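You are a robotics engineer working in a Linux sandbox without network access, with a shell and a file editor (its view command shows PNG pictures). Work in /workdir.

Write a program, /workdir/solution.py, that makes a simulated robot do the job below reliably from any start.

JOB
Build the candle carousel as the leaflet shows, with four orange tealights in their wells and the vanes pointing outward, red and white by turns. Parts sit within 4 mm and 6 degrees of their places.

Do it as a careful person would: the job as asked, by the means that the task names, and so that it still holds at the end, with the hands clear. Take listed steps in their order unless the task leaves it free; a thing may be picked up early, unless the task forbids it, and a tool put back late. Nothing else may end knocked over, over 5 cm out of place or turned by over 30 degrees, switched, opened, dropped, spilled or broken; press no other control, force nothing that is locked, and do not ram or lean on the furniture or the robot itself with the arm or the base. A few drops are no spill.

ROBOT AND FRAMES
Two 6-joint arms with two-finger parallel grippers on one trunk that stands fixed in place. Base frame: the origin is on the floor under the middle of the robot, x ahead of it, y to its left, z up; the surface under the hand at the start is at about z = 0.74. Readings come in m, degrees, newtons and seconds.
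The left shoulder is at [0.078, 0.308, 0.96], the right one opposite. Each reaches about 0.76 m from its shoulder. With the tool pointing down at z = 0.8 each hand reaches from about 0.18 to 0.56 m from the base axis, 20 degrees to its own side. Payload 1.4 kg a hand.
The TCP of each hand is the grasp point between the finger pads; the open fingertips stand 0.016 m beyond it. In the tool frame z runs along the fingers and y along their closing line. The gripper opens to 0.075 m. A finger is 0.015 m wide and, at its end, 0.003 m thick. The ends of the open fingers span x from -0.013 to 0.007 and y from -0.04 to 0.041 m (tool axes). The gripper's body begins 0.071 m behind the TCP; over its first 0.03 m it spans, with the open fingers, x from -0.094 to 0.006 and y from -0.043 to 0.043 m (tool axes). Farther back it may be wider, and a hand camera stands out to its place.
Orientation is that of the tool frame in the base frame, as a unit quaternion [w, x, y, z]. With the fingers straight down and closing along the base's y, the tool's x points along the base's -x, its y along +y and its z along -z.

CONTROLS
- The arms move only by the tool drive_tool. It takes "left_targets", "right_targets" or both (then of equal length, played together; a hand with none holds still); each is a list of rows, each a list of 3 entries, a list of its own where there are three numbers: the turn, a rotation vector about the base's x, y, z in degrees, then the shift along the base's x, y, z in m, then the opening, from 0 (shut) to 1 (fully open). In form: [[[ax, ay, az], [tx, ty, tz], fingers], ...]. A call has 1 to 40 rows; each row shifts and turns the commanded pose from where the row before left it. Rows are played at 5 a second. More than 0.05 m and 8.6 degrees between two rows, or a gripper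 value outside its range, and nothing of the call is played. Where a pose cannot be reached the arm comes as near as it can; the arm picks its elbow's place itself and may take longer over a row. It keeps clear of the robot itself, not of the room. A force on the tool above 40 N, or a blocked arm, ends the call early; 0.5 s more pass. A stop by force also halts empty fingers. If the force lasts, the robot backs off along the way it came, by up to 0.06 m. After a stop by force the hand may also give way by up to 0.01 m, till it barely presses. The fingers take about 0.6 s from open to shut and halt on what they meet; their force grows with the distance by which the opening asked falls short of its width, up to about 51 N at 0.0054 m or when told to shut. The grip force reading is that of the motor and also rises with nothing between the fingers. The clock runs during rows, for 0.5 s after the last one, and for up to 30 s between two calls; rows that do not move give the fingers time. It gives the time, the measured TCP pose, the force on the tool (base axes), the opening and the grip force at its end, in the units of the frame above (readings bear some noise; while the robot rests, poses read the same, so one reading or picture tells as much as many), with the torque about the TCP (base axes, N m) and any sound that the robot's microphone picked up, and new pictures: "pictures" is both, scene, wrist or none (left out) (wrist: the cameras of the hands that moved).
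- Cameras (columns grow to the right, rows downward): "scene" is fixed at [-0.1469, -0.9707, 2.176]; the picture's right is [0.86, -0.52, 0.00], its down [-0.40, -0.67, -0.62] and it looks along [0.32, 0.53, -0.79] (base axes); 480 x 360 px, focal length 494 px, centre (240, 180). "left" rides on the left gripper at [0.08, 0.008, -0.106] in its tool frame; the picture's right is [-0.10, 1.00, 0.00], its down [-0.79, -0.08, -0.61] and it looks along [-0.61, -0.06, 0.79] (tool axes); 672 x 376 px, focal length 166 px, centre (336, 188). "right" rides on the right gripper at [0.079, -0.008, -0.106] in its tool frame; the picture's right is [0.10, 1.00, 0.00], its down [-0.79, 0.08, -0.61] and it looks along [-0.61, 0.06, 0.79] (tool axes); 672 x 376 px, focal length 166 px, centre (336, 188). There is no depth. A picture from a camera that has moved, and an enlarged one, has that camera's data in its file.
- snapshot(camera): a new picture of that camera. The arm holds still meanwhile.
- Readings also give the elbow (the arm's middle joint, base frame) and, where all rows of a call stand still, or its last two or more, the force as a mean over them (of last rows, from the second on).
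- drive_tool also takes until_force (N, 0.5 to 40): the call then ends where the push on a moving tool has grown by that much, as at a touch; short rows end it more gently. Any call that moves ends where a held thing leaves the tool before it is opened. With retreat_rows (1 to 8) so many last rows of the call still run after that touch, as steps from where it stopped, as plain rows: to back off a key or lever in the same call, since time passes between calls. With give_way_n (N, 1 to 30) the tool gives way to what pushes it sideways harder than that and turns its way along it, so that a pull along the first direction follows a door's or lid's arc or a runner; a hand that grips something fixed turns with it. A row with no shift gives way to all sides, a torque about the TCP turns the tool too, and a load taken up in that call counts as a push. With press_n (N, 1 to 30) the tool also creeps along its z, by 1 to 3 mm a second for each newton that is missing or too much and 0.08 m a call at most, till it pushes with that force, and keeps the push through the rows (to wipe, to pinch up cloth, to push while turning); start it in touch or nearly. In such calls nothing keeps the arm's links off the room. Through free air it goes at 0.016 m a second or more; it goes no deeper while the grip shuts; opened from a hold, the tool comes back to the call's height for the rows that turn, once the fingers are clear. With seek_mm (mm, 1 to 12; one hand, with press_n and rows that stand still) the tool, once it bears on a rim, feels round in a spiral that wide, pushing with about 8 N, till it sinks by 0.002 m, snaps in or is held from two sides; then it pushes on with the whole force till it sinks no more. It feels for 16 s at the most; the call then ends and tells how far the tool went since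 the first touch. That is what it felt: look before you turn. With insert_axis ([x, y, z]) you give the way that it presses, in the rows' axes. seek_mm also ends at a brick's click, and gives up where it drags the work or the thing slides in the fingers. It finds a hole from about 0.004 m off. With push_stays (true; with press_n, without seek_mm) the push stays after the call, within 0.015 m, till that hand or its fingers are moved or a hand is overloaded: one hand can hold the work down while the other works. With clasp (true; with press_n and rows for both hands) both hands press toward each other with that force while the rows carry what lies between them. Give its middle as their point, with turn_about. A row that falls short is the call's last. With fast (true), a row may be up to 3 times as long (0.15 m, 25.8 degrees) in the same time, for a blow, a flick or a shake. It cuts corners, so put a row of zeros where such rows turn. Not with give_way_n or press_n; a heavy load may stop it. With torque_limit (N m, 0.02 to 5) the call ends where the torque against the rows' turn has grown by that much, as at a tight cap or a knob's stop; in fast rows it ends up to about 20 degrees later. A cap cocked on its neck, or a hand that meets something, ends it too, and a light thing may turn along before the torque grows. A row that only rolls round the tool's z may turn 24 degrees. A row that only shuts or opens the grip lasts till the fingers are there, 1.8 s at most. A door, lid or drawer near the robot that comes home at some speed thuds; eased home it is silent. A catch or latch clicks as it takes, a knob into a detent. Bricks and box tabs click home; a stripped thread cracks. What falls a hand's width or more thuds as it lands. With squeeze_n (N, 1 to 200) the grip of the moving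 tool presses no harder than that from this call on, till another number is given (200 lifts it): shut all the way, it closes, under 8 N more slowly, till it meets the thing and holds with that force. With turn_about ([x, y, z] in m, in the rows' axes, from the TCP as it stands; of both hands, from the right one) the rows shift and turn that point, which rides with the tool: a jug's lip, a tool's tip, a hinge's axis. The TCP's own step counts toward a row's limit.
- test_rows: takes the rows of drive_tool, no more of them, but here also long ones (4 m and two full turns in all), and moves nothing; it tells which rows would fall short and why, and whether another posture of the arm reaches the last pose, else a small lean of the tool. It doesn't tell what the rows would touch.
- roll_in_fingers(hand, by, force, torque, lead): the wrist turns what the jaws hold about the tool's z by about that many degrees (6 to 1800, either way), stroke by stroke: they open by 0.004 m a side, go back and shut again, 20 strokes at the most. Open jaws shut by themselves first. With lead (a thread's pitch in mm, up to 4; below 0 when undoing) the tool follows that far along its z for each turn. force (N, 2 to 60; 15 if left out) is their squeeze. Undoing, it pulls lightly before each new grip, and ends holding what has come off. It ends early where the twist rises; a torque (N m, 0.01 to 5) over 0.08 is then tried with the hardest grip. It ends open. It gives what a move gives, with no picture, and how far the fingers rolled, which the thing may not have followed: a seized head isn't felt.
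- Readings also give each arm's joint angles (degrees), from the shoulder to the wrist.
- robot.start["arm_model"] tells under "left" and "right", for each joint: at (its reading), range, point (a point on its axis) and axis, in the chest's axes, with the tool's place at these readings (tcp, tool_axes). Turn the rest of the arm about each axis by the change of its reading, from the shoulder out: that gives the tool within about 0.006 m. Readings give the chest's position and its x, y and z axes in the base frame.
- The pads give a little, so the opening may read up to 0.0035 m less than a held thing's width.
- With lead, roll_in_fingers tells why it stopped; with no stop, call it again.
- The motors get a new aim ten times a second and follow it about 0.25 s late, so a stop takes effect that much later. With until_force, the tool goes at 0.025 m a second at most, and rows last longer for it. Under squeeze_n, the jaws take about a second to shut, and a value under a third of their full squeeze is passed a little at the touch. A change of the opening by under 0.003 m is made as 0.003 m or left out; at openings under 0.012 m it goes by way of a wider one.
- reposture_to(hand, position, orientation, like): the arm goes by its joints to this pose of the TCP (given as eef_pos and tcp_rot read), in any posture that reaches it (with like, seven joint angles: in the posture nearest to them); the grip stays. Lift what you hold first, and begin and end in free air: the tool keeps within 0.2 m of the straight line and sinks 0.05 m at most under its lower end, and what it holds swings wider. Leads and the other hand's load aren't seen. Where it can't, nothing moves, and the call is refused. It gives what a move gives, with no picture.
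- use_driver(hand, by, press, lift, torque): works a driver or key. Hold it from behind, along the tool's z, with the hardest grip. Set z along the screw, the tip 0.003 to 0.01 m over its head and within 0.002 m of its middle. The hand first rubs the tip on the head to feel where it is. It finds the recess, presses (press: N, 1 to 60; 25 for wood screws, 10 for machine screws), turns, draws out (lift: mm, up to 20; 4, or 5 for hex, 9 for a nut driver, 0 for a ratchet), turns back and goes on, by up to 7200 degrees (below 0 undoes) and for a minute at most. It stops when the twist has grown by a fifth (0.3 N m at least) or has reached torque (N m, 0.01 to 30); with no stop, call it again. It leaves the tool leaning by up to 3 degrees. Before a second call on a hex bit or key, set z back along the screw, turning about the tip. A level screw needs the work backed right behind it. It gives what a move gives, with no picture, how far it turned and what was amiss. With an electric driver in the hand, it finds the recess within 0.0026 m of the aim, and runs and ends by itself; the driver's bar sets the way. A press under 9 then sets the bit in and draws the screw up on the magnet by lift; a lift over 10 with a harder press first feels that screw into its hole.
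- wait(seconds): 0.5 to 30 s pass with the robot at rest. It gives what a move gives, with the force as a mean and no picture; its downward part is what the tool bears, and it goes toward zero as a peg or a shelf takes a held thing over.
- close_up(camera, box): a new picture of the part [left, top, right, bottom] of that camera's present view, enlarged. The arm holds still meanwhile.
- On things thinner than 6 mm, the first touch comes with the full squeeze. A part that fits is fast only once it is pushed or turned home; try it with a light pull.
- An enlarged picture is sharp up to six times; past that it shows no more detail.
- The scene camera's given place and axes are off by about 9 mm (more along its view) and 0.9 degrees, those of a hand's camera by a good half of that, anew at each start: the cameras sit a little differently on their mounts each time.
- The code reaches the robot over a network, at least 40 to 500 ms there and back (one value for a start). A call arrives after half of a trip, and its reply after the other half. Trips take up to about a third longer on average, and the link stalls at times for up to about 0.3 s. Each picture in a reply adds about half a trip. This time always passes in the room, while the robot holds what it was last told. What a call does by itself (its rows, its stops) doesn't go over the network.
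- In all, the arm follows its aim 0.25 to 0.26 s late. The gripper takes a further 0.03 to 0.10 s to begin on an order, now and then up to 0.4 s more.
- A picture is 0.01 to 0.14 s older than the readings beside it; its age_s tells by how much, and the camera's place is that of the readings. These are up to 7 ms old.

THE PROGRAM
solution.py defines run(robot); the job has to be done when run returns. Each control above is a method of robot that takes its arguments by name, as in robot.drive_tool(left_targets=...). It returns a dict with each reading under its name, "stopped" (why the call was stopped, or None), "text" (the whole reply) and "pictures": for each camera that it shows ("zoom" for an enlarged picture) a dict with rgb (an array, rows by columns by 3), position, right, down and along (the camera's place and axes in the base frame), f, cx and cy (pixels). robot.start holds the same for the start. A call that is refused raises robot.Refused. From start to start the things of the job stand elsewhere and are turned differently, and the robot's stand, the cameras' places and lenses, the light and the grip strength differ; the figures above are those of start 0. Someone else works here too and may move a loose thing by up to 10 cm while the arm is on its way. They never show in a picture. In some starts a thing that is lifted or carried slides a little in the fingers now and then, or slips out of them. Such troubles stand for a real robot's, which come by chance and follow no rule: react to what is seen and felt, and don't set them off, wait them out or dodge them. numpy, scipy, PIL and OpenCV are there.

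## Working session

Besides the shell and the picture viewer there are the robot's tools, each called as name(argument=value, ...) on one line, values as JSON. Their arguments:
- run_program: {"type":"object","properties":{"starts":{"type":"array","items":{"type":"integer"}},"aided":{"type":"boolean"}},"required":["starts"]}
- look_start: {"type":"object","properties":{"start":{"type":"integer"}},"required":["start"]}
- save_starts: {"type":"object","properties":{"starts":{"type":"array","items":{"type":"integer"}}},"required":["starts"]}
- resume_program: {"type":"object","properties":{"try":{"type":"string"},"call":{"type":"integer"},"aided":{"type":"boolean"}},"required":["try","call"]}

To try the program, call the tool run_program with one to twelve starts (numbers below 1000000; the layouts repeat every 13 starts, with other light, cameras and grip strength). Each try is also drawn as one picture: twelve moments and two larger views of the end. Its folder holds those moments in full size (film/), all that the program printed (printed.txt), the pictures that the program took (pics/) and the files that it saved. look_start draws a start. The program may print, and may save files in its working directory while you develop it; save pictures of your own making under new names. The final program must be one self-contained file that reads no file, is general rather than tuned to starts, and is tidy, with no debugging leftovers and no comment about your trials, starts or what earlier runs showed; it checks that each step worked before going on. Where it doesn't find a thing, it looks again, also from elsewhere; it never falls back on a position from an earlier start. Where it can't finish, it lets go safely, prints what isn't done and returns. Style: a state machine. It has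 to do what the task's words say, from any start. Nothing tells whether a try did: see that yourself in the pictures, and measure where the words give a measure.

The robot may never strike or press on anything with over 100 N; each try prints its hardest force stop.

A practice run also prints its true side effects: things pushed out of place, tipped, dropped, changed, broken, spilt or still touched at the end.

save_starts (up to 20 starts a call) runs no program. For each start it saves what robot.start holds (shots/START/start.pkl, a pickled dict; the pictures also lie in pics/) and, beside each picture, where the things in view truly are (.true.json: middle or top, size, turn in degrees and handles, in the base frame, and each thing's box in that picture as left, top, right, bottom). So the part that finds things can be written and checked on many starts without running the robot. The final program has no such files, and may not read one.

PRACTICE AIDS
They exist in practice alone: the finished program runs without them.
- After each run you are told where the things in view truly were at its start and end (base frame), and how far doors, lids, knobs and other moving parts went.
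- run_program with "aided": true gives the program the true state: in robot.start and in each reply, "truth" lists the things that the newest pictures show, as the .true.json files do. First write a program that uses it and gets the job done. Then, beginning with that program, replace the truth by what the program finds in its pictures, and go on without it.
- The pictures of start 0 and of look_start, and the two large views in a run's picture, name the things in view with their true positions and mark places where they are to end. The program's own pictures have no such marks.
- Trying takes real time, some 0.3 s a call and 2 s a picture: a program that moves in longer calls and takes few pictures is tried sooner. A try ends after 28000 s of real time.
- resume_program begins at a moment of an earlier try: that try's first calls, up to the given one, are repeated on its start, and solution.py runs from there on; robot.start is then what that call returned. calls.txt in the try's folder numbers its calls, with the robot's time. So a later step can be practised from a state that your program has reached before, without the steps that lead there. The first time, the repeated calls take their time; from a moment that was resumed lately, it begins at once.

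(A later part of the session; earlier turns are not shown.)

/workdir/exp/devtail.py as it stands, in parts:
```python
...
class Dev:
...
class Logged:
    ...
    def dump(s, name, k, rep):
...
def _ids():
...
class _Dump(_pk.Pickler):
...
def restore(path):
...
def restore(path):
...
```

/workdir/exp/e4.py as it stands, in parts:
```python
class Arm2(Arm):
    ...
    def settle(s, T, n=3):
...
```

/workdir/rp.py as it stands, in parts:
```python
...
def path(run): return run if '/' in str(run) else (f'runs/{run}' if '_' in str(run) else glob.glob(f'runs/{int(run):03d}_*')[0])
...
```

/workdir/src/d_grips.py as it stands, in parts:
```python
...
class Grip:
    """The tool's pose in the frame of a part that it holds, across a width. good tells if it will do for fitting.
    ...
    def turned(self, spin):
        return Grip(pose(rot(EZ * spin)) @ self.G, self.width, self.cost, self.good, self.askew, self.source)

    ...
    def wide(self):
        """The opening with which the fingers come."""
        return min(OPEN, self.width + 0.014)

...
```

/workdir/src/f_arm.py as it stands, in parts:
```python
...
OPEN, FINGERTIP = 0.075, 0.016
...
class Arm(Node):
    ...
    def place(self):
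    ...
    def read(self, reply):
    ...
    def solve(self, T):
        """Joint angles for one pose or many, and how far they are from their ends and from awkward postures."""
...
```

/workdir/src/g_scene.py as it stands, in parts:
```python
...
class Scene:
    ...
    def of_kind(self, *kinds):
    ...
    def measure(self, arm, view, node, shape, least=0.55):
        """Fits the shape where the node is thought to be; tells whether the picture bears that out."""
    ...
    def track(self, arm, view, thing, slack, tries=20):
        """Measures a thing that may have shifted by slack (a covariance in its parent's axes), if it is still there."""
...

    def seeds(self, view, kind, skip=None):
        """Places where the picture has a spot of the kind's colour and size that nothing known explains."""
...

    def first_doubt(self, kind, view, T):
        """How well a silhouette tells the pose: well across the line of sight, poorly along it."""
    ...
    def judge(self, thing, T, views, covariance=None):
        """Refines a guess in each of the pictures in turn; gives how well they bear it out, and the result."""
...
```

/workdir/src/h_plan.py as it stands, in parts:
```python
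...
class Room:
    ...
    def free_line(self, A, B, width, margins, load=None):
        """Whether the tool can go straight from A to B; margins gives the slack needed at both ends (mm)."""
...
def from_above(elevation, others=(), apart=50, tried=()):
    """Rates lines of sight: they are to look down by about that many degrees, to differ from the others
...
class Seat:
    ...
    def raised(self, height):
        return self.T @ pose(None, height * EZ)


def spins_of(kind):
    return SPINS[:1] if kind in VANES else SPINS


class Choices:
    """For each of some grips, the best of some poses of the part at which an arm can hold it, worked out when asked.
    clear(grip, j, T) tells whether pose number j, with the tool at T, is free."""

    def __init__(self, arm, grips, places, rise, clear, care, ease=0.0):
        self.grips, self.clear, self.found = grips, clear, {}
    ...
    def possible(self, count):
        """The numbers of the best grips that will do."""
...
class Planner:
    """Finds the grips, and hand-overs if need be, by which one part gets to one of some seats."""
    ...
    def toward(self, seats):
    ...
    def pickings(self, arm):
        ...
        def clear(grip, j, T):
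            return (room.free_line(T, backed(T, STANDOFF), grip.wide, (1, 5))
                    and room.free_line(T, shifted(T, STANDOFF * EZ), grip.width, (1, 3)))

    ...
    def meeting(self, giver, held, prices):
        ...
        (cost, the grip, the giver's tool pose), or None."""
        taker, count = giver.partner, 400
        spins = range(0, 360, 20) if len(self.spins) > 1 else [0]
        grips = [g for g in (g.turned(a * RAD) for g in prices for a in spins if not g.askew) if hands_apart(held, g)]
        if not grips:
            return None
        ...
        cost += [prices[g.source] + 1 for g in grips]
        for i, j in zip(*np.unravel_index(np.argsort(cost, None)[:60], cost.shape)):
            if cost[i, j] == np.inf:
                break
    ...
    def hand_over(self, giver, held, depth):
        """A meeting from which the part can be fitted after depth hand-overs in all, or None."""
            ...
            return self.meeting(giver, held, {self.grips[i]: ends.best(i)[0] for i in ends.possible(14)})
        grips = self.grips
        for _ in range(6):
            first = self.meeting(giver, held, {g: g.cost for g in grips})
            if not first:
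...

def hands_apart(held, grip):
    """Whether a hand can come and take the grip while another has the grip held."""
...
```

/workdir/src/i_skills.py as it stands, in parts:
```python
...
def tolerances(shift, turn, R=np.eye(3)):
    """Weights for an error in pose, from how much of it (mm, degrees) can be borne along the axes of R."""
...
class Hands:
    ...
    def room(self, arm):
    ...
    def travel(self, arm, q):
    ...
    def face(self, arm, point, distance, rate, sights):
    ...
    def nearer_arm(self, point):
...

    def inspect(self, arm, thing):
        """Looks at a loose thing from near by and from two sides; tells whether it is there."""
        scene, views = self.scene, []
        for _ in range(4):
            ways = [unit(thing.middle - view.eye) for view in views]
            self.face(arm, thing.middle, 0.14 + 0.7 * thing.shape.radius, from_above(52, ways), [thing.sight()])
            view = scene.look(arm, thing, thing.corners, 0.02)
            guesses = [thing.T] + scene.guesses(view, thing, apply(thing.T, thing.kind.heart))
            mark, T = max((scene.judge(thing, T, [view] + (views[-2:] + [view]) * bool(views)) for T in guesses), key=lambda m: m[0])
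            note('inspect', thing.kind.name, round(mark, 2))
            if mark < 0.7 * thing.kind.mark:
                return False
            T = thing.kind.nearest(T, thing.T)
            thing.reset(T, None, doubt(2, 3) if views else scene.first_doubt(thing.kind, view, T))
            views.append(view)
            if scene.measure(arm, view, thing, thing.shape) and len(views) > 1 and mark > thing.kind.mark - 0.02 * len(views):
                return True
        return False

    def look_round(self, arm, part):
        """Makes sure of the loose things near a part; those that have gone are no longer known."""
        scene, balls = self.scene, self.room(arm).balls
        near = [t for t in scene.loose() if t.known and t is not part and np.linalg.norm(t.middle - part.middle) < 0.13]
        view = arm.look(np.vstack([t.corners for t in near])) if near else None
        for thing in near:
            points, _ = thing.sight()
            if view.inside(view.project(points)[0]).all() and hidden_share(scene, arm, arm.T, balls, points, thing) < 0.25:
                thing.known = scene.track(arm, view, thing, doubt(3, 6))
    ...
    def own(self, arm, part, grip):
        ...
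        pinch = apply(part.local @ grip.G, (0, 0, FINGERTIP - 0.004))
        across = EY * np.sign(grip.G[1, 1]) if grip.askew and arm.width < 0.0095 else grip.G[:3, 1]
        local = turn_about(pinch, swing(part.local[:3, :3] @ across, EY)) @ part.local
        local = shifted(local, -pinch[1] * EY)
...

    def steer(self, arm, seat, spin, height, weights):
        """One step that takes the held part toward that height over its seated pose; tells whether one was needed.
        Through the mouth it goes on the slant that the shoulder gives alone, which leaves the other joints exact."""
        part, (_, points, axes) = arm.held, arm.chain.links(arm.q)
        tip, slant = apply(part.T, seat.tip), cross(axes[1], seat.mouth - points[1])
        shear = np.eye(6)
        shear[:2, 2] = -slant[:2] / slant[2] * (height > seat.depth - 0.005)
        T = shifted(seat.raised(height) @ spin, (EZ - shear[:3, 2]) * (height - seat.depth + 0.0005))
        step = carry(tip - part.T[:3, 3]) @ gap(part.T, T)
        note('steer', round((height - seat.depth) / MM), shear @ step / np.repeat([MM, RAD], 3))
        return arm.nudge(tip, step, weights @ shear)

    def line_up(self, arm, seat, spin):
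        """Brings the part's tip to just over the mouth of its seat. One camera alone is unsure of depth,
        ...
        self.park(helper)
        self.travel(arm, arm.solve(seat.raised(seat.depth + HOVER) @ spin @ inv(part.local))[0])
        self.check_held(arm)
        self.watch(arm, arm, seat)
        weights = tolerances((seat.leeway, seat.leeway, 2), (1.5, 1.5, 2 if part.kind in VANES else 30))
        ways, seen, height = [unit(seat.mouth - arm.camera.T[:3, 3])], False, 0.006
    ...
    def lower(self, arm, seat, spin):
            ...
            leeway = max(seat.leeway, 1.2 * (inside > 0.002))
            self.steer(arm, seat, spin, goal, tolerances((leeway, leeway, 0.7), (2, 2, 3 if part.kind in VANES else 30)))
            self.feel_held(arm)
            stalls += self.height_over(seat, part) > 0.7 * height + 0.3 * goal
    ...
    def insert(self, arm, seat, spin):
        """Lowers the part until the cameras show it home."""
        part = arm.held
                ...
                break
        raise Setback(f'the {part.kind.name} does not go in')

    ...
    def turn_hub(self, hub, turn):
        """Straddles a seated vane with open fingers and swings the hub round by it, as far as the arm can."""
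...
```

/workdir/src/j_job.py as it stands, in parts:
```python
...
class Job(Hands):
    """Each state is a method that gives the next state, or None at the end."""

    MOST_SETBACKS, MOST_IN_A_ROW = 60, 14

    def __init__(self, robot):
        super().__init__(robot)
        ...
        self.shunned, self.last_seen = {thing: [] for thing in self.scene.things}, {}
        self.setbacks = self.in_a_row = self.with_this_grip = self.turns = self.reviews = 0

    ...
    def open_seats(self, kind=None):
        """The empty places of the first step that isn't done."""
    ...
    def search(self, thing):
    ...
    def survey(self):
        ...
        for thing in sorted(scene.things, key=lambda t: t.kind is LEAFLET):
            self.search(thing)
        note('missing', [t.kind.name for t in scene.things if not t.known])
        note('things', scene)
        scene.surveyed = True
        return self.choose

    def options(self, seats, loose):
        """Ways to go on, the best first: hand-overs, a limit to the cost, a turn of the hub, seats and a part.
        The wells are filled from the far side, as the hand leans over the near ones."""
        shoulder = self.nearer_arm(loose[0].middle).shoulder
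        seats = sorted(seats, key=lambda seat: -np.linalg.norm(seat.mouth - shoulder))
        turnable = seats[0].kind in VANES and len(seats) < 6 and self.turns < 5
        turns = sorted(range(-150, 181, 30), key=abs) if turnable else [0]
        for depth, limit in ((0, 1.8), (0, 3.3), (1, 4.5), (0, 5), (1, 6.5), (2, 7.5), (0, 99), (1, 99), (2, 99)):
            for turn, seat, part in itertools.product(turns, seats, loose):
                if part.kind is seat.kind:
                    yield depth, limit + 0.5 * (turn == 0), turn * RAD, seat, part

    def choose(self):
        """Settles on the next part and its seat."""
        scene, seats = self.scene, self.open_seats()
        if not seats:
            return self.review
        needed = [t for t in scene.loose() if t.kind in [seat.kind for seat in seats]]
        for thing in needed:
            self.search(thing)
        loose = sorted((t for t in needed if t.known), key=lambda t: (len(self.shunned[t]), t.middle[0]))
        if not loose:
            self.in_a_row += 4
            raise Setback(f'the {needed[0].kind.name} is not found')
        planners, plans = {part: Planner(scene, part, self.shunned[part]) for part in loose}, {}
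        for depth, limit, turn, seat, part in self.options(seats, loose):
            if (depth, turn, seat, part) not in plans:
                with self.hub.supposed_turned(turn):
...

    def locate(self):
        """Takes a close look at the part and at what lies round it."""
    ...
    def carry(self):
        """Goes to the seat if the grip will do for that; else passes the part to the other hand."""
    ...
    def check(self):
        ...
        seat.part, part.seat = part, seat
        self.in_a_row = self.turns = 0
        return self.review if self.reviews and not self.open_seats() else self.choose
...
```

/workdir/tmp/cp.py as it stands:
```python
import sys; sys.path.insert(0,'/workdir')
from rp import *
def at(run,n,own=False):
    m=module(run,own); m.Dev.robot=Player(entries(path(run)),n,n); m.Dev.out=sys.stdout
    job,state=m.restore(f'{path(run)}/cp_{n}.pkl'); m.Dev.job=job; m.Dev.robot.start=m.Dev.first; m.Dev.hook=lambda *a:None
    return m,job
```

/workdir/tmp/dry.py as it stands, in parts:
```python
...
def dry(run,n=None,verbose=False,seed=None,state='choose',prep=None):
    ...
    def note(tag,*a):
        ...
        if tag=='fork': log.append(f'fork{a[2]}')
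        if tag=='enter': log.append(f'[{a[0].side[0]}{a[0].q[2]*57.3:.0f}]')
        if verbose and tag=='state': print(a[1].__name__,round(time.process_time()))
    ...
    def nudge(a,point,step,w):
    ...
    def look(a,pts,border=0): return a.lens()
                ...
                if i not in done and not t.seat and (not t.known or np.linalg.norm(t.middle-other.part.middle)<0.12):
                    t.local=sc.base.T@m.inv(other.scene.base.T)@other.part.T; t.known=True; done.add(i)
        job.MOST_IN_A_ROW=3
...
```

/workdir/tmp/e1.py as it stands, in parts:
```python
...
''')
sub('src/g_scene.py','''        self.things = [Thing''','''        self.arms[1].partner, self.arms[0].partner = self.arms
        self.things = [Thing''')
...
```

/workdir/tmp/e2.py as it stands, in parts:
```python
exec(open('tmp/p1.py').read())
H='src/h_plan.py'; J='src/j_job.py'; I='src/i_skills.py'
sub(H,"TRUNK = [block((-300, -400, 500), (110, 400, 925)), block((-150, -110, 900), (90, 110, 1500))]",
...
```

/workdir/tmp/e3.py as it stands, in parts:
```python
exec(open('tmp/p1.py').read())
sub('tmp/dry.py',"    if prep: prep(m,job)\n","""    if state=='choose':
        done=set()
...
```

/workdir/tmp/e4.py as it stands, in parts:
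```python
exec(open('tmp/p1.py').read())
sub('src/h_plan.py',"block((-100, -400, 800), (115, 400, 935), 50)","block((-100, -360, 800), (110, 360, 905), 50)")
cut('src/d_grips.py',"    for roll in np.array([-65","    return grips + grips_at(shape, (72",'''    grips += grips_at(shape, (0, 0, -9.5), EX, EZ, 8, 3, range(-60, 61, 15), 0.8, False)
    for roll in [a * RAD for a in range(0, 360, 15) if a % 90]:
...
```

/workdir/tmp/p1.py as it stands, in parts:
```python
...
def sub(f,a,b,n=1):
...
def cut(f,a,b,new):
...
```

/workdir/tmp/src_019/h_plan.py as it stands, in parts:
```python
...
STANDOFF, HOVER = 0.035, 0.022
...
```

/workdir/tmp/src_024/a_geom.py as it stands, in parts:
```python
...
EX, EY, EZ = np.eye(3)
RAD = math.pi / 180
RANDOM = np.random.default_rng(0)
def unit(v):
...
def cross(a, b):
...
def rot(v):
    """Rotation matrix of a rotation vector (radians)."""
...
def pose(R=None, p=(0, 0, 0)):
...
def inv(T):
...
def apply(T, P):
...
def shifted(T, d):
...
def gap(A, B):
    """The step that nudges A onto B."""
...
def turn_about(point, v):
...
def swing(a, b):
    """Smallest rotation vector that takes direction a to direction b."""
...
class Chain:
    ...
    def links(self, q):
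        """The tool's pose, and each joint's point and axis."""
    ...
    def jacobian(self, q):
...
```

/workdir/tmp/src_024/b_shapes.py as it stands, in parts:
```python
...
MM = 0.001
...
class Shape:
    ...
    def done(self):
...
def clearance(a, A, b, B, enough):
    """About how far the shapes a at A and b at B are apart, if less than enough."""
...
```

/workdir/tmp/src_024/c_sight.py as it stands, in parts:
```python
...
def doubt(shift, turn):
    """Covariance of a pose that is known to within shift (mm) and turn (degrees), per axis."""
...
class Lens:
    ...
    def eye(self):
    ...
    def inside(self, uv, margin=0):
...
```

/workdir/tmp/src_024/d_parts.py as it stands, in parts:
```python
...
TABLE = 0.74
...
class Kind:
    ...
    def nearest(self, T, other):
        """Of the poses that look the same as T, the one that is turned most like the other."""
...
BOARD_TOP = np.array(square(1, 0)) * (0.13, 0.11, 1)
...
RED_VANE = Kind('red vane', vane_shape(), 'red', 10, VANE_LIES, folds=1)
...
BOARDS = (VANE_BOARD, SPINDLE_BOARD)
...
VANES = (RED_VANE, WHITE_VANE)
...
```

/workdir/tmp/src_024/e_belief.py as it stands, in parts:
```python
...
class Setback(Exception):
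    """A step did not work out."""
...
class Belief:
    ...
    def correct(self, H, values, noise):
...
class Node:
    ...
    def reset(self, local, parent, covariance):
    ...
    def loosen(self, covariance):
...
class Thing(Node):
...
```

```bash
cd /workdir && cat > tmp/e5.py <<'E'
exec(open('tmp/p1.py').read())
sub('src/d_grips.py',"return min(OPEN, self.width + 0.014)","return min(OPEN, self.width + (0.009 if self.askew else 0.014))")
sub('src/h_plan.py',"""grip.wide, (1, 5))
                    and room.free_line(T, shifted(T, STANDOFF * EZ), grip.width, (1, 3)))""","""grip.wide, (0.3, 5))
                    and room.free_line(T, shifted(T, STANDOFF * EZ), grip.width, (0.3, 3)))""")
sub('src/g_scene.py','''    def seeds(self, view''','''    def settle(self, thing):
        """Corrects the belief where it has the thing sunk into the table or a board."""
        corners = thing.corners
        depths = TABLE - corners[:, 2]
        for board in self.of_kind(*BOARDS):
            on_board = apply(inv(board.T), corners)
            depths = np.where((np.abs(on_board) < BOARD_TOP.max(0) - (0.004, 0.004, -1)).all(1), -on_board[:, 2], depths)
        k = np.argmax(depths)
        note('settle', round(depths[k] / MM, 1))
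        if depths[k] > 0:
            self.belief.correct(thing.jacobian(corners[k])[2:3], depths[k:k + 1], (0.5 * MM) ** 2)

    def seeds(self, view''')
cut('src/i_skills.py','    def inspect(self','    def look_round','''    def inspect(self, arm, thing):
        """Looks at a loose thing from near by and from two sides; tells whether it is there.
        Where the picture suits another pose better than the one believed, that one is taken."""
        scene, views = self.scene, []
        for _ in range(4):
            ways = [unit(thing.middle - view.eye) for view in views]
            self.face(arm, thing.middle, 0.14 + 0.7 * thing.shape.radius, from_above(52, ways), [thing.sight()])
            view = scene.look(arm, thing, thing.corners, 0.02)
            followed = bool(views) and scene.track(arm, view, thing, doubt(3, 5))
            both = [view] + (views[-2:] + [view]) * bool(views)
            mark = scene.judge(thing, thing.T, [view], doubt(1, 1))[0] if followed else 0
            guesses = [thing.T] + scene.guesses(view, thing, apply(thing.T, thing.kind.heart))
            best, T = max((scene.judge(thing, T, both) for T in guesses), key=lambda m: m[0])
            note('inspect', thing.kind.name, round(mark, 2), round(best, 2))
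            if max(mark, best) < 0.7 * thing.kind.mark:
                return False
            if best > mark + 0.03:
                mark, T = best, thing.kind.nearest(T, thing.T)
                thing.reset(T, None, doubt(2, 3) if views else scene.first_doubt(thing.kind, view, T))
                followed = scene.measure(arm, view, thing, thing.shape)
            views.append(view)
            if followed and len(views) > 1 and mark > thing.kind.mark - 0.02 * len(views):
                scene.settle(thing)
                return True
        return False

''')
sub('src/i_skills.py','''        across = EY * np.sign(grip.G[1, 1]) if grip.askew and arm.width < 0.0095 else grip.G[:3, 1]
''','''        across = grip.G[:3, 1]
        if grip.askew and (arm.width < 0.0095 or (arm.width < 0.0122 and abs(across[2]) > 0.8)):
            across = np.sign(across) * (EY if arm.width < 0.0095 else EZ)
''')
sub('tmp/dry.py',"t.known=True; done.add(i)","t.known=True; done.add(i); t.loosen(m.doubt(3,1)); sc.settle(t)")
E
./py tmp/e5.py; ./py build.py dev; rm tmp/left_*; grep -n "inspect spindle" runs/024_start*/notes.txt | head -20; (./py tmp/dry.py 024_start7 024_start4 > tmp/o1.txt 2>&1 & ./py tmp/dry.py 024_start0 024_start8 024_start10 > tmp/o2.txt 2>&1; wait; cat tmp/o1.txt tmp/o2.txt | sed -E 's/teali:[^ ]* \[[a-z0-9]*\] //g')
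```

```text
dev 2580 lines
runs/024_start0/notes.txt:540:279 inspect spindle 0.59
runs/024_start0/notes.txt:543:281 inspect spindle 0.21
runs/024_start0/notes.txt:556:287 inspect spindle 0.59
runs/024_start0/notes.txt:559:289 inspect spindle 0.3
runs/024_start0/notes.txt:572:295 inspect spindle 0.6
runs/024_start0/notes.txt:575:297 inspect spindle 0.3
runs/024_start0/notes.txt:588:303 inspect spindle 0.75
runs/024_start0/notes.txt:591:305 inspect spindle 0.7
runs/024_start10/notes.txt:442:238 inspect spindle 0.8
runs/024_start10/notes.txt:445:240 inspect spindle 0.44
runs/024_start10/notes.txt:458:246 inspect spindle 0.77
runs/024_start10/notes.txt:461:248 inspect spindle 0.75
runs/024_start4/notes.txt:523:276 inspect spindle 0.71
runs/024_start4/notes.txt:526:278 inspect spindle 0.75
runs/024_start7/notes.txt:494:261 inspect spindle 0.66
runs/024_start7/notes.txt:497:263 inspect spindle 0.24
runs/024_start7/notes.txt:510:269 inspect spindle 0.81
runs/024_start7/notes.txt:513:271 inspect spindle 0.71
runs/024_start8/notes.txt:567:294 inspect spindle 0.84
runs/024_start8/notes.txt:570:296 inspect spindle 0.75
The carousel is built.
024_start7 spind:d0,c0.13,t0 [l80] tree:d0,c0.44,t0 [l66] hub:d0,c0.28,t0 [l69] red v:d0,c2.1,t0 [r63] white:d0,c1.62,t0 [r58] white:d0,c1.39,t-120 fork-48 white:d0,c1.75,t-60 fork-60 white:d0,c2.13,t0 [r54] red v:d0,c2.86,t30 fork30 red v:d0,c3.14,t0 [r56] red v:d2,c9.1,t90 fork66 white:d2,c6.94,t120 fork62 white:d2,c8.27,t30 fork30 red v:d2,c7.76,t0 !!the red vane had to be laid down red v:d2,c5.39,t0 [r58] white:d2,c10.06,t0 [r50] finia:d0,c0.32,t0 [l64] | moves 217 cpu 111
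Not in place: red vane, red vane, finial (no grip is found for the red vane).
024_start4 spind:d0,c0.02,t0 [l102] tree:d1,c3.52,t0 [r70] hub:d0,c0.13,t0 [l105] red v:d0,c2.03,t0 [l99] white:d2,c6.71,t0 [l69] white:d2,c5.16,t30 fork30 white:d2,c5.24,t0 [r68] white:d2,c5.94,t120 fork96 white:d2,c5.7,t30 fork30 white:d2,c5.93,t0 [r65] !!no grip is found for the red vane x4 | moves 187 cpu 156
The carousel is built.
024_start0 spind:d0,c0.14,t0 [l76] tree:d0,c0.45,t0 [r97] hub:d0,c0.32,t0 [l65] white:d0,c2.02,t0 [r66] red v:d0,c2.13,t0 [r71] white:d0,c1.68,t0 [r63] red v:d0,c1.21,t0 [r64] red v:d2,c5.74,t0 [r51] white:d2,c6.79,t0 [r63] finia:d0,c0.36,t0 [l80] | moves 156 cpu 24
The carousel is built.
024_start8 spind:d0,c0.02,t0 [l106] tree:d1,c3.06,t0 [r80] hub:d0,c0.03,t0 [l79] white:d0,c0.9,t0 [l101] red v:d0,c1.08,t0 [l100] white:d0,c2.52,t0 [r52] red v:d1,c5.88,t-30 fork-30 red v:d1,c5.49,t30 fork30 red v:d1,c6.0,t30 fork30 red v:d1,c6.83,t0 [l69] white:d2,c6.65,t90 fork90 white:d2,c6.47,t0 [r55] red v:d2,c6.16,t30 fork30 red v:d2,c6.02,t0 [r76] finia:d0,c0.02,t0 [l94] | moves 214 cpu 78
The carousel is built.
024_start10 spind:d0,c0.02,t0 [l103] tree:d1,c7.45,t0 [r110] hub:d0,c0.05,t0 [l76] white:d0,c2.22,t0 [r77] white:d0,c2.3,t0 [l73] red v:d2,c6.98,t0 [l75] red v:d2,c4.76,t0 [r32] white:d2,c4.86,t30 fork30 white:d2,c5.15,t0 [r66] red v:d2,c7.45,t90 fork90 red v:d2,c7.19,t0 [r73] finia:d0,c0.02,t0 [l88] | moves 211 cpu 96
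```

```bash
cd /workdir && cat > tmp/e6.py <<'E'
exec(open('tmp/p1.py').read())
J='src/j_job.py'
cut(J,'    def options(self','    def locate(self)','''    def best_plan(self, parts, rounds):
        """The part, the seat and the turn of the hub of the first plan that is good enough, or None.
        Each round gives a number of hand-overs and a limit to the cost. The wells are filled from the far side,
        as the hand leans over the near ones."""
        shoulder = self.nearer_arm(parts[0].middle).shoulder
        seats = sorted(self.open_seats(), key=lambda seat: -np.linalg.norm(seat.mouth - shoulder))
        turns = [0] if seats[0].kind not in VANES else [0, 60] if len(seats) == 6 else sorted(range(-150, 181, 30), key=abs)
        planners = {part: Planner(self.scene, part, self.shunned[part]) for part in parts}

        @functools.lru_cache(maxsize=None)
        def cost(depth, turn, seat, part):
            with self.hub.supposed_turned(turn * RAD):
                plan = part.kind is seat.kind and planners[part].toward([seat]).pick(depth)
            return plan[0] - 0.5 * (turn == 0) if plan else np.inf

        for (depth, limit), turn, seat, part in itertools.product(rounds, turns, seats, parts):
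            if cost(depth, turn, seat, part) < limit:
                note('plan', part.kind.name, depth, round(cost(depth, turn, seat, part), 2), turn)
                return part, seat, turn * RAD
        return None

    def choose(self):
        """Settles on the next part: one that needs no hand-over, if there is such a one."""
        scene, seats = self.scene, self.open_seats()
        if not seats:
            return self.review
        needed = [t for t in scene.loose() if t.kind in [seat.kind for seat in seats]]
        for thing in needed:
            self.search(thing)
        loose = sorted((t for t in needed if t.known), key=lambda t: (len(self.shunned[t]), t.middle[0]))
        if not loose:
            self.in_a_row += 4
            raise Setback(f'the {needed[0].kind.name} is not found')
        plan = not self.in_a_row and len(loose) > 1 and self.best_plan(loose, self.ROUNDS[:2])
        self.part = plan[0] if plan else loose[0]
        return self.locate

''')
sub(J,'''                self.search(thing)
        return self.pick

    def pick(self):
        part = self.part
        planner = Planner(self.scene, part, self.shunned[part])
        for self.seats in filter(None, (self.seats, self.open_seats(part.kind))):
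''','''                self.search(thing)
        return self.plan

    def plan(self):
        """Settles on the part's seat, and on how the hub is to stand for it."""
        plan = self.best_plan([self.part], self.ROUNDS)
        if not plan:
            return self.rake
        self.seats, self.turn = [plan[1]], plan[2]
        return self.turn_rotor if self.turn else self.pick

    def rake(self):
        """Pushes a part that offers no grip to another place."""
        self.shunned[self.part].append(np.eye(4))
        raise Setback(f'no grip is found for the {self.part.kind.name}')

    def turn_rotor(self):
        """Turns the hub; while it has no vanes, it is enough to count its sockets from another one."""
        hub = self.hub
        goal = hub.local @ pose(rot(EZ * self.turn))
        if len(self.open_seats()) == 6:
            hub.local = goal
        for _ in range(4):
            turn = gap(hub.local, goal)[5]
            if abs(turn) > 18 * RAD:
                self.turn_hub(hub, turn)
        return self.pick

    def pick(self):
        part = self.part
        planner = Planner(self.scene, part, self.shunned[part])
        for self.seats in (self.seats, self.open_seats(part.kind)):
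''')
sub(J,'''    MOST_SETBACKS, MOST_IN_A_ROW = 60, 14
''','''    MOST_SETBACKS, MOST_IN_A_ROW = 60, 14
    ROUNDS = ((0, 1.8), (0, 3.3), (1, 4.5), (0, 5), (1, 6.5), (2, 7), (0, 99), (1, 99), (2, 99))
''')
sub(J,"self.with_this_grip = self.turns = self.reviews = 0","self.with_this_grip = self.reviews = 0")
sub(J,"self.in_a_row = self.turns = 0","self.in_a_row = 0")
sub('tmp/dry.py',"        if tag=='enter'","        if tag=='carry' and (a[1]!='fit' or a[0]>3): log.append(f'{a[1][0]}{a[0]}')\n        if tag=='enter'")
E
./py tmp/e6.py; ./py build.py dev; (./py tmp/dry.py 024_start7 024_start0 > tmp/o1.txt 2>&1 & ./py tmp/dry.py 024_start10 024_start8  > tmp/o2.txt 2>&1; wait; cat tmp/o1.txt tmp/o2.txt | sed -E 's/teali:[^ ]* (\[[a-z0-9]*\] )?//g')
```

```text
dev 2601 lines
The carousel is built.
024_start7 x2 [l58] x2 [l79] spind:d0,c-0.37,t0 [l80] tree:d0,c-0.06,t0 [l66] hub:d0,c-0.22,t0 [l69] red v:d0,c1.6,t0 x2 [r63] white:d0,c1.12,t0 x2 [r58] white:d0,c1.39,t-120 x2 fork-48 fork-67 [r57] red v:d0,c2.9,t60 x2 fork60 [r58] white:d2,c10.68,t120 fork106 fork19 h14.08 h5.73 h3.05 [l87] red v:d2,c7.88,t0 !!the red vane had to be laid down red v:d0,c1.41,t-60 fork-55 [l54] finia:d0,c-0.17,t0 [l64] | moves 213 cpu 49
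The carousel is built.
024_start0 x2 [r101] x2 [l74] x2 [l70] spind:d0,c-0.36,t0 [l76] tree:d0,c-0.05,t0 [r97] hub:d0,c-0.18,t0 [l65] white:d0,c1.52,t0 x2 [r66] red v:d0,c1.63,t0 x2 [r71] white:d0,c1.18,t0 x2 [r63] red v:d0,c0.71,t0 x2 [r64] white:d2,c6.18,t0 h5.28 h3.14 [r63] red v:d0,c1.06,t30 fork30 [r61] finia:d0,c-0.14,t0 [l80] | moves 162 cpu 22
The carousel is built.
024_start10 x2 [l70] x2 [l86] x2 [l102] spind:d0,c-0.48,t0 [l103] tree:d1,c7.31,t0 h1.82 [l104] hub:d0,c-0.45,t0 [l76] white:d0,c1.72,t0 x2 [r77] white:d0,c1.8,t0 x2 [l73] red v:d2,c6.58,t0 h5.22 h2.08 [l75] white:d2,c5.21,t30 fork30 h4.84 h2.19 [r66] red v:d2,c5.27,t0 h4.99 h2.43 [r62] red v:d2,c9.55,t30 fork30 !!no grip is found for the red vane red v:d2,c8.02,t30 fork30 h5.22 h2.97 [r84] finia:d0,c-0.48,t0 [l88] | moves 224 cpu 99
The carousel is built.
024_start8 x2 [l72] x2 [l95] x2 [l98] spind:d0,c-0.48,t0 [l106] tree:d1,c2.53,t0 h1.83 [r80] hub:d0,c-0.47,t0 [l79] white:d0,c0.4,t0 x2 [l101] red v:d0,c0.58,t0 x2 [l100] white:d0,c2.02,t0 x2 [r52] red v:d2,c6.46,t0 h6.33 h3.61 [r60] white:d2,c7.0,t120 fork120 h6.32 h3.45 [r54] red v:d1,c5.51,t0 h3.18 [l77] finia:d0,c-0.48,t0 [l94] | moves 189 cpu 44
```

```bash
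cd /workdir && cat > tmp/d6.py <<'E'
import sys; sys.path.insert(0,'/workdir/tmp')
from dry import *
from collections import Counter
def prep(m,job):
    def stop(s):
        with open('/workdir/tmp/stop_%s.pkl'%sys.argv[1],'wb') as o:
            d=m._Dump(o); d.ids=m._ids(); d.dump((job,'choose',m.RANDOM.bit_generator.state,m.Dev.first))
        print('saved'); sys.exit()
    m.Job.put_aside=stop
    run=m.Job.recover
    m.Job.recover=stop
dry(sys.argv[1],prep=prep)
E
(./py tmp/d6.py 024_start7 & ./py tmp/d6.py 024_start10; wait); cat > tmp/d7.py <<'E'
import sys,time; sys.path.insert(0,'/workdir/tmp')
from cp import *
np.set_printoptions(precision=2,suppress=True,linewidth=200)
for run in ('024_start7','024_start10'):
    m,_=at(run,0); job,_=m.restore(f'/workdir/tmp/stop_{run}.pkl'); m.note=lambda *a:None
    sc=job.scene; part=job.part; p=m.Planner(sc,part).toward(job.seats)
    print(run,[(a.side,[(int(i),round(float(p.endings[a].best(i)[0]),1)) for i in p.endings[a].possible(14)]) for a in sc.arms])
    arm=job.arm
    if arm.held:
        held=m.Grip(m.inv(part.local),min(arm.grip.width,arm.width+0.003),good=False); print(arm.side,held.G[:3,3]*1e3,held.G[:3,2],held.G[:3,1],held.width)
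        print('apart',[i for i,g in enumerate(p.grips) if not g.askew and m.hands_apart(held,g)])
        for k in range(4):
            t=time.time(); r=[p.hand_over(arm,held,d) for d in (1,2)]; print([x and round(x[0],1) for x in r],round(time.time()-t,1))
    else:
        print([(a.side,[(int(i),round(float(p.starts[a].best(i)[0]),1)) for i in p.starts[a].possible(14)]) for a in sc.arms])
        for k in range(4):
            t=time.time(); r=[p.pick(d) for d in (1,2)]; print([x and round(x[0],1) for x in r],round(time.time()-t,1))
E
./py tmp/d7.py
```

```text
saved
saved
024_start7 [('left', []), ('right', [(29, 0.1), (121, 0.5), (28, 0.8), (120, 1.1)])]
right [-7.41 -0.   12.62] [ 0.87  0.   -0.5 ] [ 0.  1. -0.] 0.008
apart [122, 127, 128, 129, 130, 131, 132, 133, 134, 135, 136, 137, 138, 139, 142, 143, 146, 147, 148, 151, 152, 153, 154, 155, 158, 159, 160, 161, 162, 163, 164, 165, 166, 167, 168, 169, 170, 171, 172, 173, 174, 175, 410, 411, 412, 413, 414, 415, 416, 417, 418, 419]
[None, np.float64(6.6)] 0.7
[None, np.float64(7.8)] 0.4
[None, None] 0.6
[None, np.float64(7.8)] 0.4
024_start10 [('left', [(28, 0.0), (27, 0.1), (29, 0.2), (56, 0.2), (86, 0.3), (120, 0.4), (119, 0.5), (121, 0.6)]), ('right', [])]
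[('left', []), ('right', [(206, 3.1), (203, 3.3), (205, 3.3), (202, 3.4), (207, 3.7), (201, 6.3)])]
[None, None] 1.3
[None, None] 1.2
[None, None] 1.2
[None, None] 1.2
```

```bash
cd /workdir && cat > tmp/e7.py <<'E'
exec(open('tmp/p1.py').read())
J='src/j_job.py'; H='src/h_plan.py'
sub(J,"    ROUNDS = ((0, 1.8), (0, 3.3), (1, 4.5), (0, 5), (1, 6.5), (2, 7), (0, 99), (1, 99), (2, 99))\n",
"    ROUNDS = [(depth, limit) for limit in (1.8, 3.3, 4.5, 6.5, 7.5, 9, 12, 99) for depth in range(3) if limit > 1.5 + 2 * depth]\n")
sub(H,"taker, count = giver.partner, 400","taker, count = giver.partner, 1000")
sub(H,"""        for i, j in zip(*np.unravel_index(np.argsort(cost, None)[:60], cost.shape)):
""","""        fifth = np.partition(cost, 4, axis=0)[4]
        cost[cost > fifth] = np.inf
        for i, j in zip(*np.unravel_index(np.argsort(cost, None)[:90], cost.shape)):
""")
sub(H,"""        grips = self.grips
        for _ in range(6):
""","""        goals = [self.grips[i] for i in self.endings[giver].possible(14)]
        grips = [g for g in self.grips if goals and not g.askew and (len(self.spins) > 1 or any(hands_apart(g, e) for e in goals))]
        for _ in range(8):
""")
sub(H,"def hands_apart(held, grip):","@functools.lru_cache(maxsize=30000)\ndef hands_apart(held, grip):")
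sub(H,"""        spins = range(0, 360, 20) if len(self.spins) > 1 else [0]
        grips = [g for g in (g.turned(a * RAD) for g in prices for a in spins if not g.askew) if hands_apart(held, g)]
""","""        grips = [g.turned(a * RAD) for g in prices for a in range(0, 360, 20)] if len(self.spins) > 1 else prices
        grips = [g for g in grips if hands_apart(held, g)]
""")
sub('src/d_grips.py',"""        return Grip(pose(rot(EZ * spin)) @ self.G, self.width, self.cost, self.good, self.askew, self.source)""",
"""        return Grip(pose(rot(EZ * spin)) @ self.G, self.width, self.cost, self.good, self.askew, self.source) if spin else self""")
E
./py tmp/e7.py; ./py build.py dev; ./py tmp/d7.py | grep -E "^\["
```

```text
dev 2605 lines
[None, np.float64(7.1)] 0.2
[None, np.float64(7.1)] 0.1
[None, np.float64(7.5)] 0.1
[None, np.float64(6.9)] 0.1
[('left', []), ('right', [(206, 3.1), (203, 3.3), (205, 3.3), (202, 3.4), (207, 3.7), (201, 6.3)])]
[None, None] 0.0
[None, None] 0.0
[None, None] 0.0
[None, None] 0.0
```

```bash
cd /workdir && cat > tmp/e8.py <<'E'
exec(open('tmp/p1.py').read())
I='src/i_skills.py'
cut(I,'    def steer(self','    def line_up','''    def steer(self, arm, seat, spin, height, weights):
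        """One step that takes the held part toward that height over its seated pose; tells whether one was needed."""
        part, (T, slant) = arm.held, seat.course(arm, arm.q, height)
        tip, shear = apply(part.T, seat.tip), np.eye(6)
        shear[:2, 2] = -slant[:2]
        step = carry(tip - part.T[:3, 3]) @ gap(part.T, T @ spin)
        note('steer', round((height - seat.depth) / MM), shear @ step / np.repeat([MM, RAD], 3))
        return arm.nudge(tip, step, weights @ shear)

''')
sub(I,'''        self.travel(arm, arm.solve(seat.raised(seat.depth + HOVER) @ spin @ inv(part.local))[0])
''','''        q, grip = arm.q, spin @ inv(part.local)
        for _ in range(2):
            q = arm.solve(seat.course(arm, q, seat.depth + HOVER)[0] @ grip)[0]
        self.travel(arm, q)
''')
sub(I,"(1.5, 1.5, 2 if part.kind in VANES else 30))","(1.1, 1.1, 2 if part.kind in VANES else 30))")
sub(I,'''            self.steer(arm, seat, spin, goal, tolerances((leeway, leeway, 0.7), (2, 2, 3 if part.kind in VANES else 30)))
''','''            shifts, turns = (leeway, leeway, 0.7 + 0.15 * max(goal, 0) / MM), (1.4, 1.4, 3 if part.kind in VANES else 30)
            self.steer(arm, seat, spin, goal, tolerances(shifts, turns))
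''')
sub(I,'''        """Lowers the part until the cameras show it home."""''','''        """Lowers the part until the cameras show it home. One that sticks well inside is better let go than pulled."""''')
sub(I,'''        raise Setback(f'the {part.kind.name} does not go in')''','''        if height > seat.depth - 0.006:
            raise Setback(f'the {part.kind.name} does not go in')''')
sub('src/h_plan.py','''        return self.T @ pose(None, height * EZ)
''','''        return self.T @ pose(None, height * EZ)

    def course(self, arm, q, height):
        """The part's pose at a height over the seat, and the slant of its way. Through the mouth it goes on the arc
        that the shoulder gives alone, which leaves the other joints exact; it comes upright when it is well inside."""
        _, points, axes = arm.chain.links(q)
        speed, over = cross(axes[1], self.mouth - points[1]), height - self.depth + 0.0005
        slant = speed / speed[2] if over > -0.0045 else EZ
        T = shifted(self.raised(height), (slant - EZ) * over)
        lean = max(over + min(0.55 * (self.depth - self.fall), 0.011), 0) / speed[2]
        return turn_about(apply(T, self.tip), axes[1] * lean) @ T, slant
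''')
E
./py tmp/e8.py; ./py build.py dev; cat > tmp/d8.py <<'E'
import sys,time; sys.path.insert(0,'/workdir/tmp')
from cp import *
from scipy.spatial import ConvexHull
np.set_printoptions(precision=2,suppress=True,linewidth=200)
def stable(m):
    P=m.RED_VANE.shape.corners; com=np.array([0.0336,0,0.0049]); H=ConvexHull(P); out=[]
    for s,e in zip(H.simplices,H.equations):
        n=e[:3]; p=com-(n@com+e[3])*n; w=np.linalg.lstsq(np.vstack([P[s].T,np.ones(3)]),np.r_[p,1],rcond=None)[0]
        if w.min()>-0.02 and not any(n@o[0]>0.995 for o in out): out.append((n,-(n@com+e[3])))
    return [o for o in out if o[1]<0.014]
if __name__=='__main__':
  run=sys.argv[1]
  n=int([l.split()[0] for l in open(path(run)+'/notes.txt') if 'state CHOOSE' in l][0])
  m,job=at(run,n); sc=job.scene; m.note=lambda *a:None; S=stable(m); print([(s[0],round(s[1]*1e3,1)) for s in S])
  for t in sc.loose(): t.known=False
  t=sc.of_kind(m.RED_VANE)[0]; t.known=True; rng=np.random.default_rng(0); board=sc.of_kind(m.VANE_BOARD)[0]; res=[]
  while len(res)<120:
    k=rng.integers(len(S)); nrm,h=S[k]; R=m.rot(m.EZ*rng.uniform(0,6.3))@m.rot(m.swing(nrm,-m.EZ))
    p=np.array([rng.uniform(0.32,0.63),board.middle[1]+rng.uniform(-0.13,0.17),0])
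    for z in (m.TABLE,board.T[2,3]):
        p[2]=z+h+0.0003; t.local=m.pose(R,p-R@[0.0336,0,0.0049])
        if min(m.clearance(t.shape,t.T,o.shape,o.T,0.01) for o in sc.of_kind(*m.FLAT) if o.known)>0 and (z==m.TABLE or (np.abs(m.apply(m.inv(board.T),p))[:2]<(0.12,0.1)).all()):
            pl=m.Planner(sc,t); c=min([np.inf]+[ch.best(i)[0] for ch in pl.starts.values() for i in ch.possible(1)])
            res.append(c)
            if c>4: print(k,p*1e3,'x',R[:,0],round(c,1))
            break
  print(np.percentile(res,[25,50,75]),np.isinf(res).mean())
E
(./py tmp/d8.py 024_start4 > tmp/o1.txt 2>&1 & ./py tmp/dry.py 024_start4 024_start10 > tmp/o2.txt 2>&1; wait; cat tmp/o1.txt tmp/o2.txt | sed -E 's/teali:[^ ]* (\[[a-z0-9]*\] )?//g')
```

```text
dev 2617 lines
[(array([ 0.11, -0.5 ,  0.86]), np.float64(8.0)), (array([ 0.19,  0.56, -0.81]), np.float64(10.3)), (array([-0.  , -0.72,  0.69]), np.float64(8.1)), (array([-0.2 , -0.98,  0.  ]), np.float64(11.5)), (array([-0.2 ,  0.98,  0.  ]), np.float64(11.5))]
0 [629.14  23.71 748.27] x [-0.95  0.3  -0.11] inf
3 [ 543.66 -112.93  759.99] x [0.78 0.59 0.2 ] inf
2 [623.26 -93.58 748.44] x [ 0.15 -0.99  0.  ] inf
2 [506.69  18.19 748.44] x [-0.88 -0.48  0.  ] inf
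2 [ 603.24 -250.96  748.44] x [-0.55 -0.83  0.  ] inf
3 [623.7   21.66 751.77] x [-0.77  0.61  0.2 ] inf
2 [ 603.29 -127.7   748.44] x [ 0.03 -1.    0.  ] inf
4 [ 610.75 -242.11  751.77] x [0.09 0.98 0.2 ] inf
0 [ 577.27 -113.37  756.48] x [-0.97 -0.22 -0.11] 9.8
4 [ 573.56 -166.88  759.99] x [0.57 0.8  0.2 ] inf
3 [ 622.15 -246.23  751.77] x [0.25 0.95 0.2 ] inf
0 [582.65  20.61 748.27] x [ 0.99 -0.03 -0.11] inf
[0.57 0.75 1.05] 0.09166666666666666
Not in place: tree, hub, red vane, white vane, red vane, white vane, red vane, white vane, finial (the tree does not go in).
024_start4 x2 [l68] x2 [l87] x2 [l100] spind:d0,c-0.48,t0 [l106] tree:d1,c2.93,t0 h1.99 [r76] x3 !!the tree does not go in [r76] x3 !!the tree does not go in [r76] x3 !!the tree does not go in [r76] x3 !!the tree does not go in | moves 82 cpu 13
Not in place: tree, hub, red vane, white vane, red vane, white vane, red vane, white vane, finial (the tree does not go in).
024_start10 x2 [l72] x2 [l87] x2 [l103] spind:d0,c-0.48,t0 [l108] tree:d1,c7.16,t0 h2.95 [r102] x3 !!the tree does not go in [r102] x3 !!the tree does not go in [r102] x3 !!the tree does not go in [r102] x3 !!the tree does not go in | moves 81 cpu 51
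```

```bash
cd /workdir && wc -l src/*.py && cat tmp/e8.py | head -80
```

```text
   186 src/a_geom.py
   156 src/b_shapes.py
   241 src/c_sight.py
    79 src/d_grips.py
   151 src/d_parts.py
   115 src/e_belief.py
   266 src/f_arm.py
   218 src/g_scene.py
   424 src/h_plan.py
   360 src/i_skills.py
   306 src/j_job.py
  2502 total
exec(open('tmp/p1.py').read())
I='src/i_skills.py'
cut(I,'    def steer(self','    def line_up','''    def steer(self, arm, seat, spin, height, weights):
        """One step that takes the held part toward that height over its seated pose; tells whether one was needed."""
        part, (T, slant) = arm.held, seat.course(arm, arm.q, height)
        tip, shear = apply(part.T, seat.tip), np.eye(6)
        shear[:2, 2] = -slant[:2]
        step = carry(tip - part.T[:3, 3]) @ gap(part.T, T @ spin)
        note('steer', round((height - seat.depth) / MM), shear @ step / np.repeat([MM, RAD], 3))
        return arm.nudge(tip, step, weights @ shear)

''')
sub(I,'''        self.travel(arm, arm.solve(seat.raised(seat.depth + HOVER) @ spin @ inv(part.local))[0])
''','''        q, grip = arm.q, spin @ inv(part.local)
        for _ in range(2):
            q = arm.solve(seat.course(arm, q, seat.depth + HOVER)[0] @ grip)[0]
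        self.travel(arm, q)
''')
sub(I,"(1.5, 1.5, 2 if part.kind in VANES else 30))","(1.1, 1.1, 2 if part.kind in VANES else 30))")
sub(I,'''            self.steer(arm, seat, spin, goal, tolerances((leeway, leeway, 0.7), (2, 2, 3 if part.kind in VANES else 30)))
''','''            shifts, turns = (leeway, leeway, 0.7 + 0.15 * max(goal, 0) / MM), (1.4, 1.4, 3 if part.kind in VANES else 30)
            self.steer(arm, seat, spin, goal, tolerances(shifts, turns))
''')
sub(I,'''        """Lowers the part until the cameras show it home."""''','''        """Lowers the part until the cameras show it home. One that sticks well inside is better let go than pulled."""''')
sub(I,'''        raise Setback(f'the {part.kind.name} does not go in')''','''        if height > seat.depth - 0.006:
            raise Setback(f'the {part.kind.name} does not go in')''')
sub('src/h_plan.py','''        return self.T @ pose(None, height * EZ)
''','''        return self.T @ pose(None, height * EZ)

    def course(self, arm, q, height):
        """The part's pose at a height over the seat, and the slant of its way. Through the mouth it goes on the arc
        that the shoulder gives alone, which leaves the other joints exact; it comes upright when it is well inside."""
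        _, points, axes = arm.chain.links(q)
        speed, over = cross(axes[1], self.mouth - points[1]), height - self.depth + 0.0005
        slant = speed / speed[2] if over > -0.0045 else EZ
        T = shifted(self.raised(height), (slant - EZ) * over)
        lean = max(over + min(0.55 * (self.depth - self.fall), 0.011), 0) / speed[2]
        return turn_about(apply(T, self.tip), axes[1] * lean) @ T, slant
''')
```

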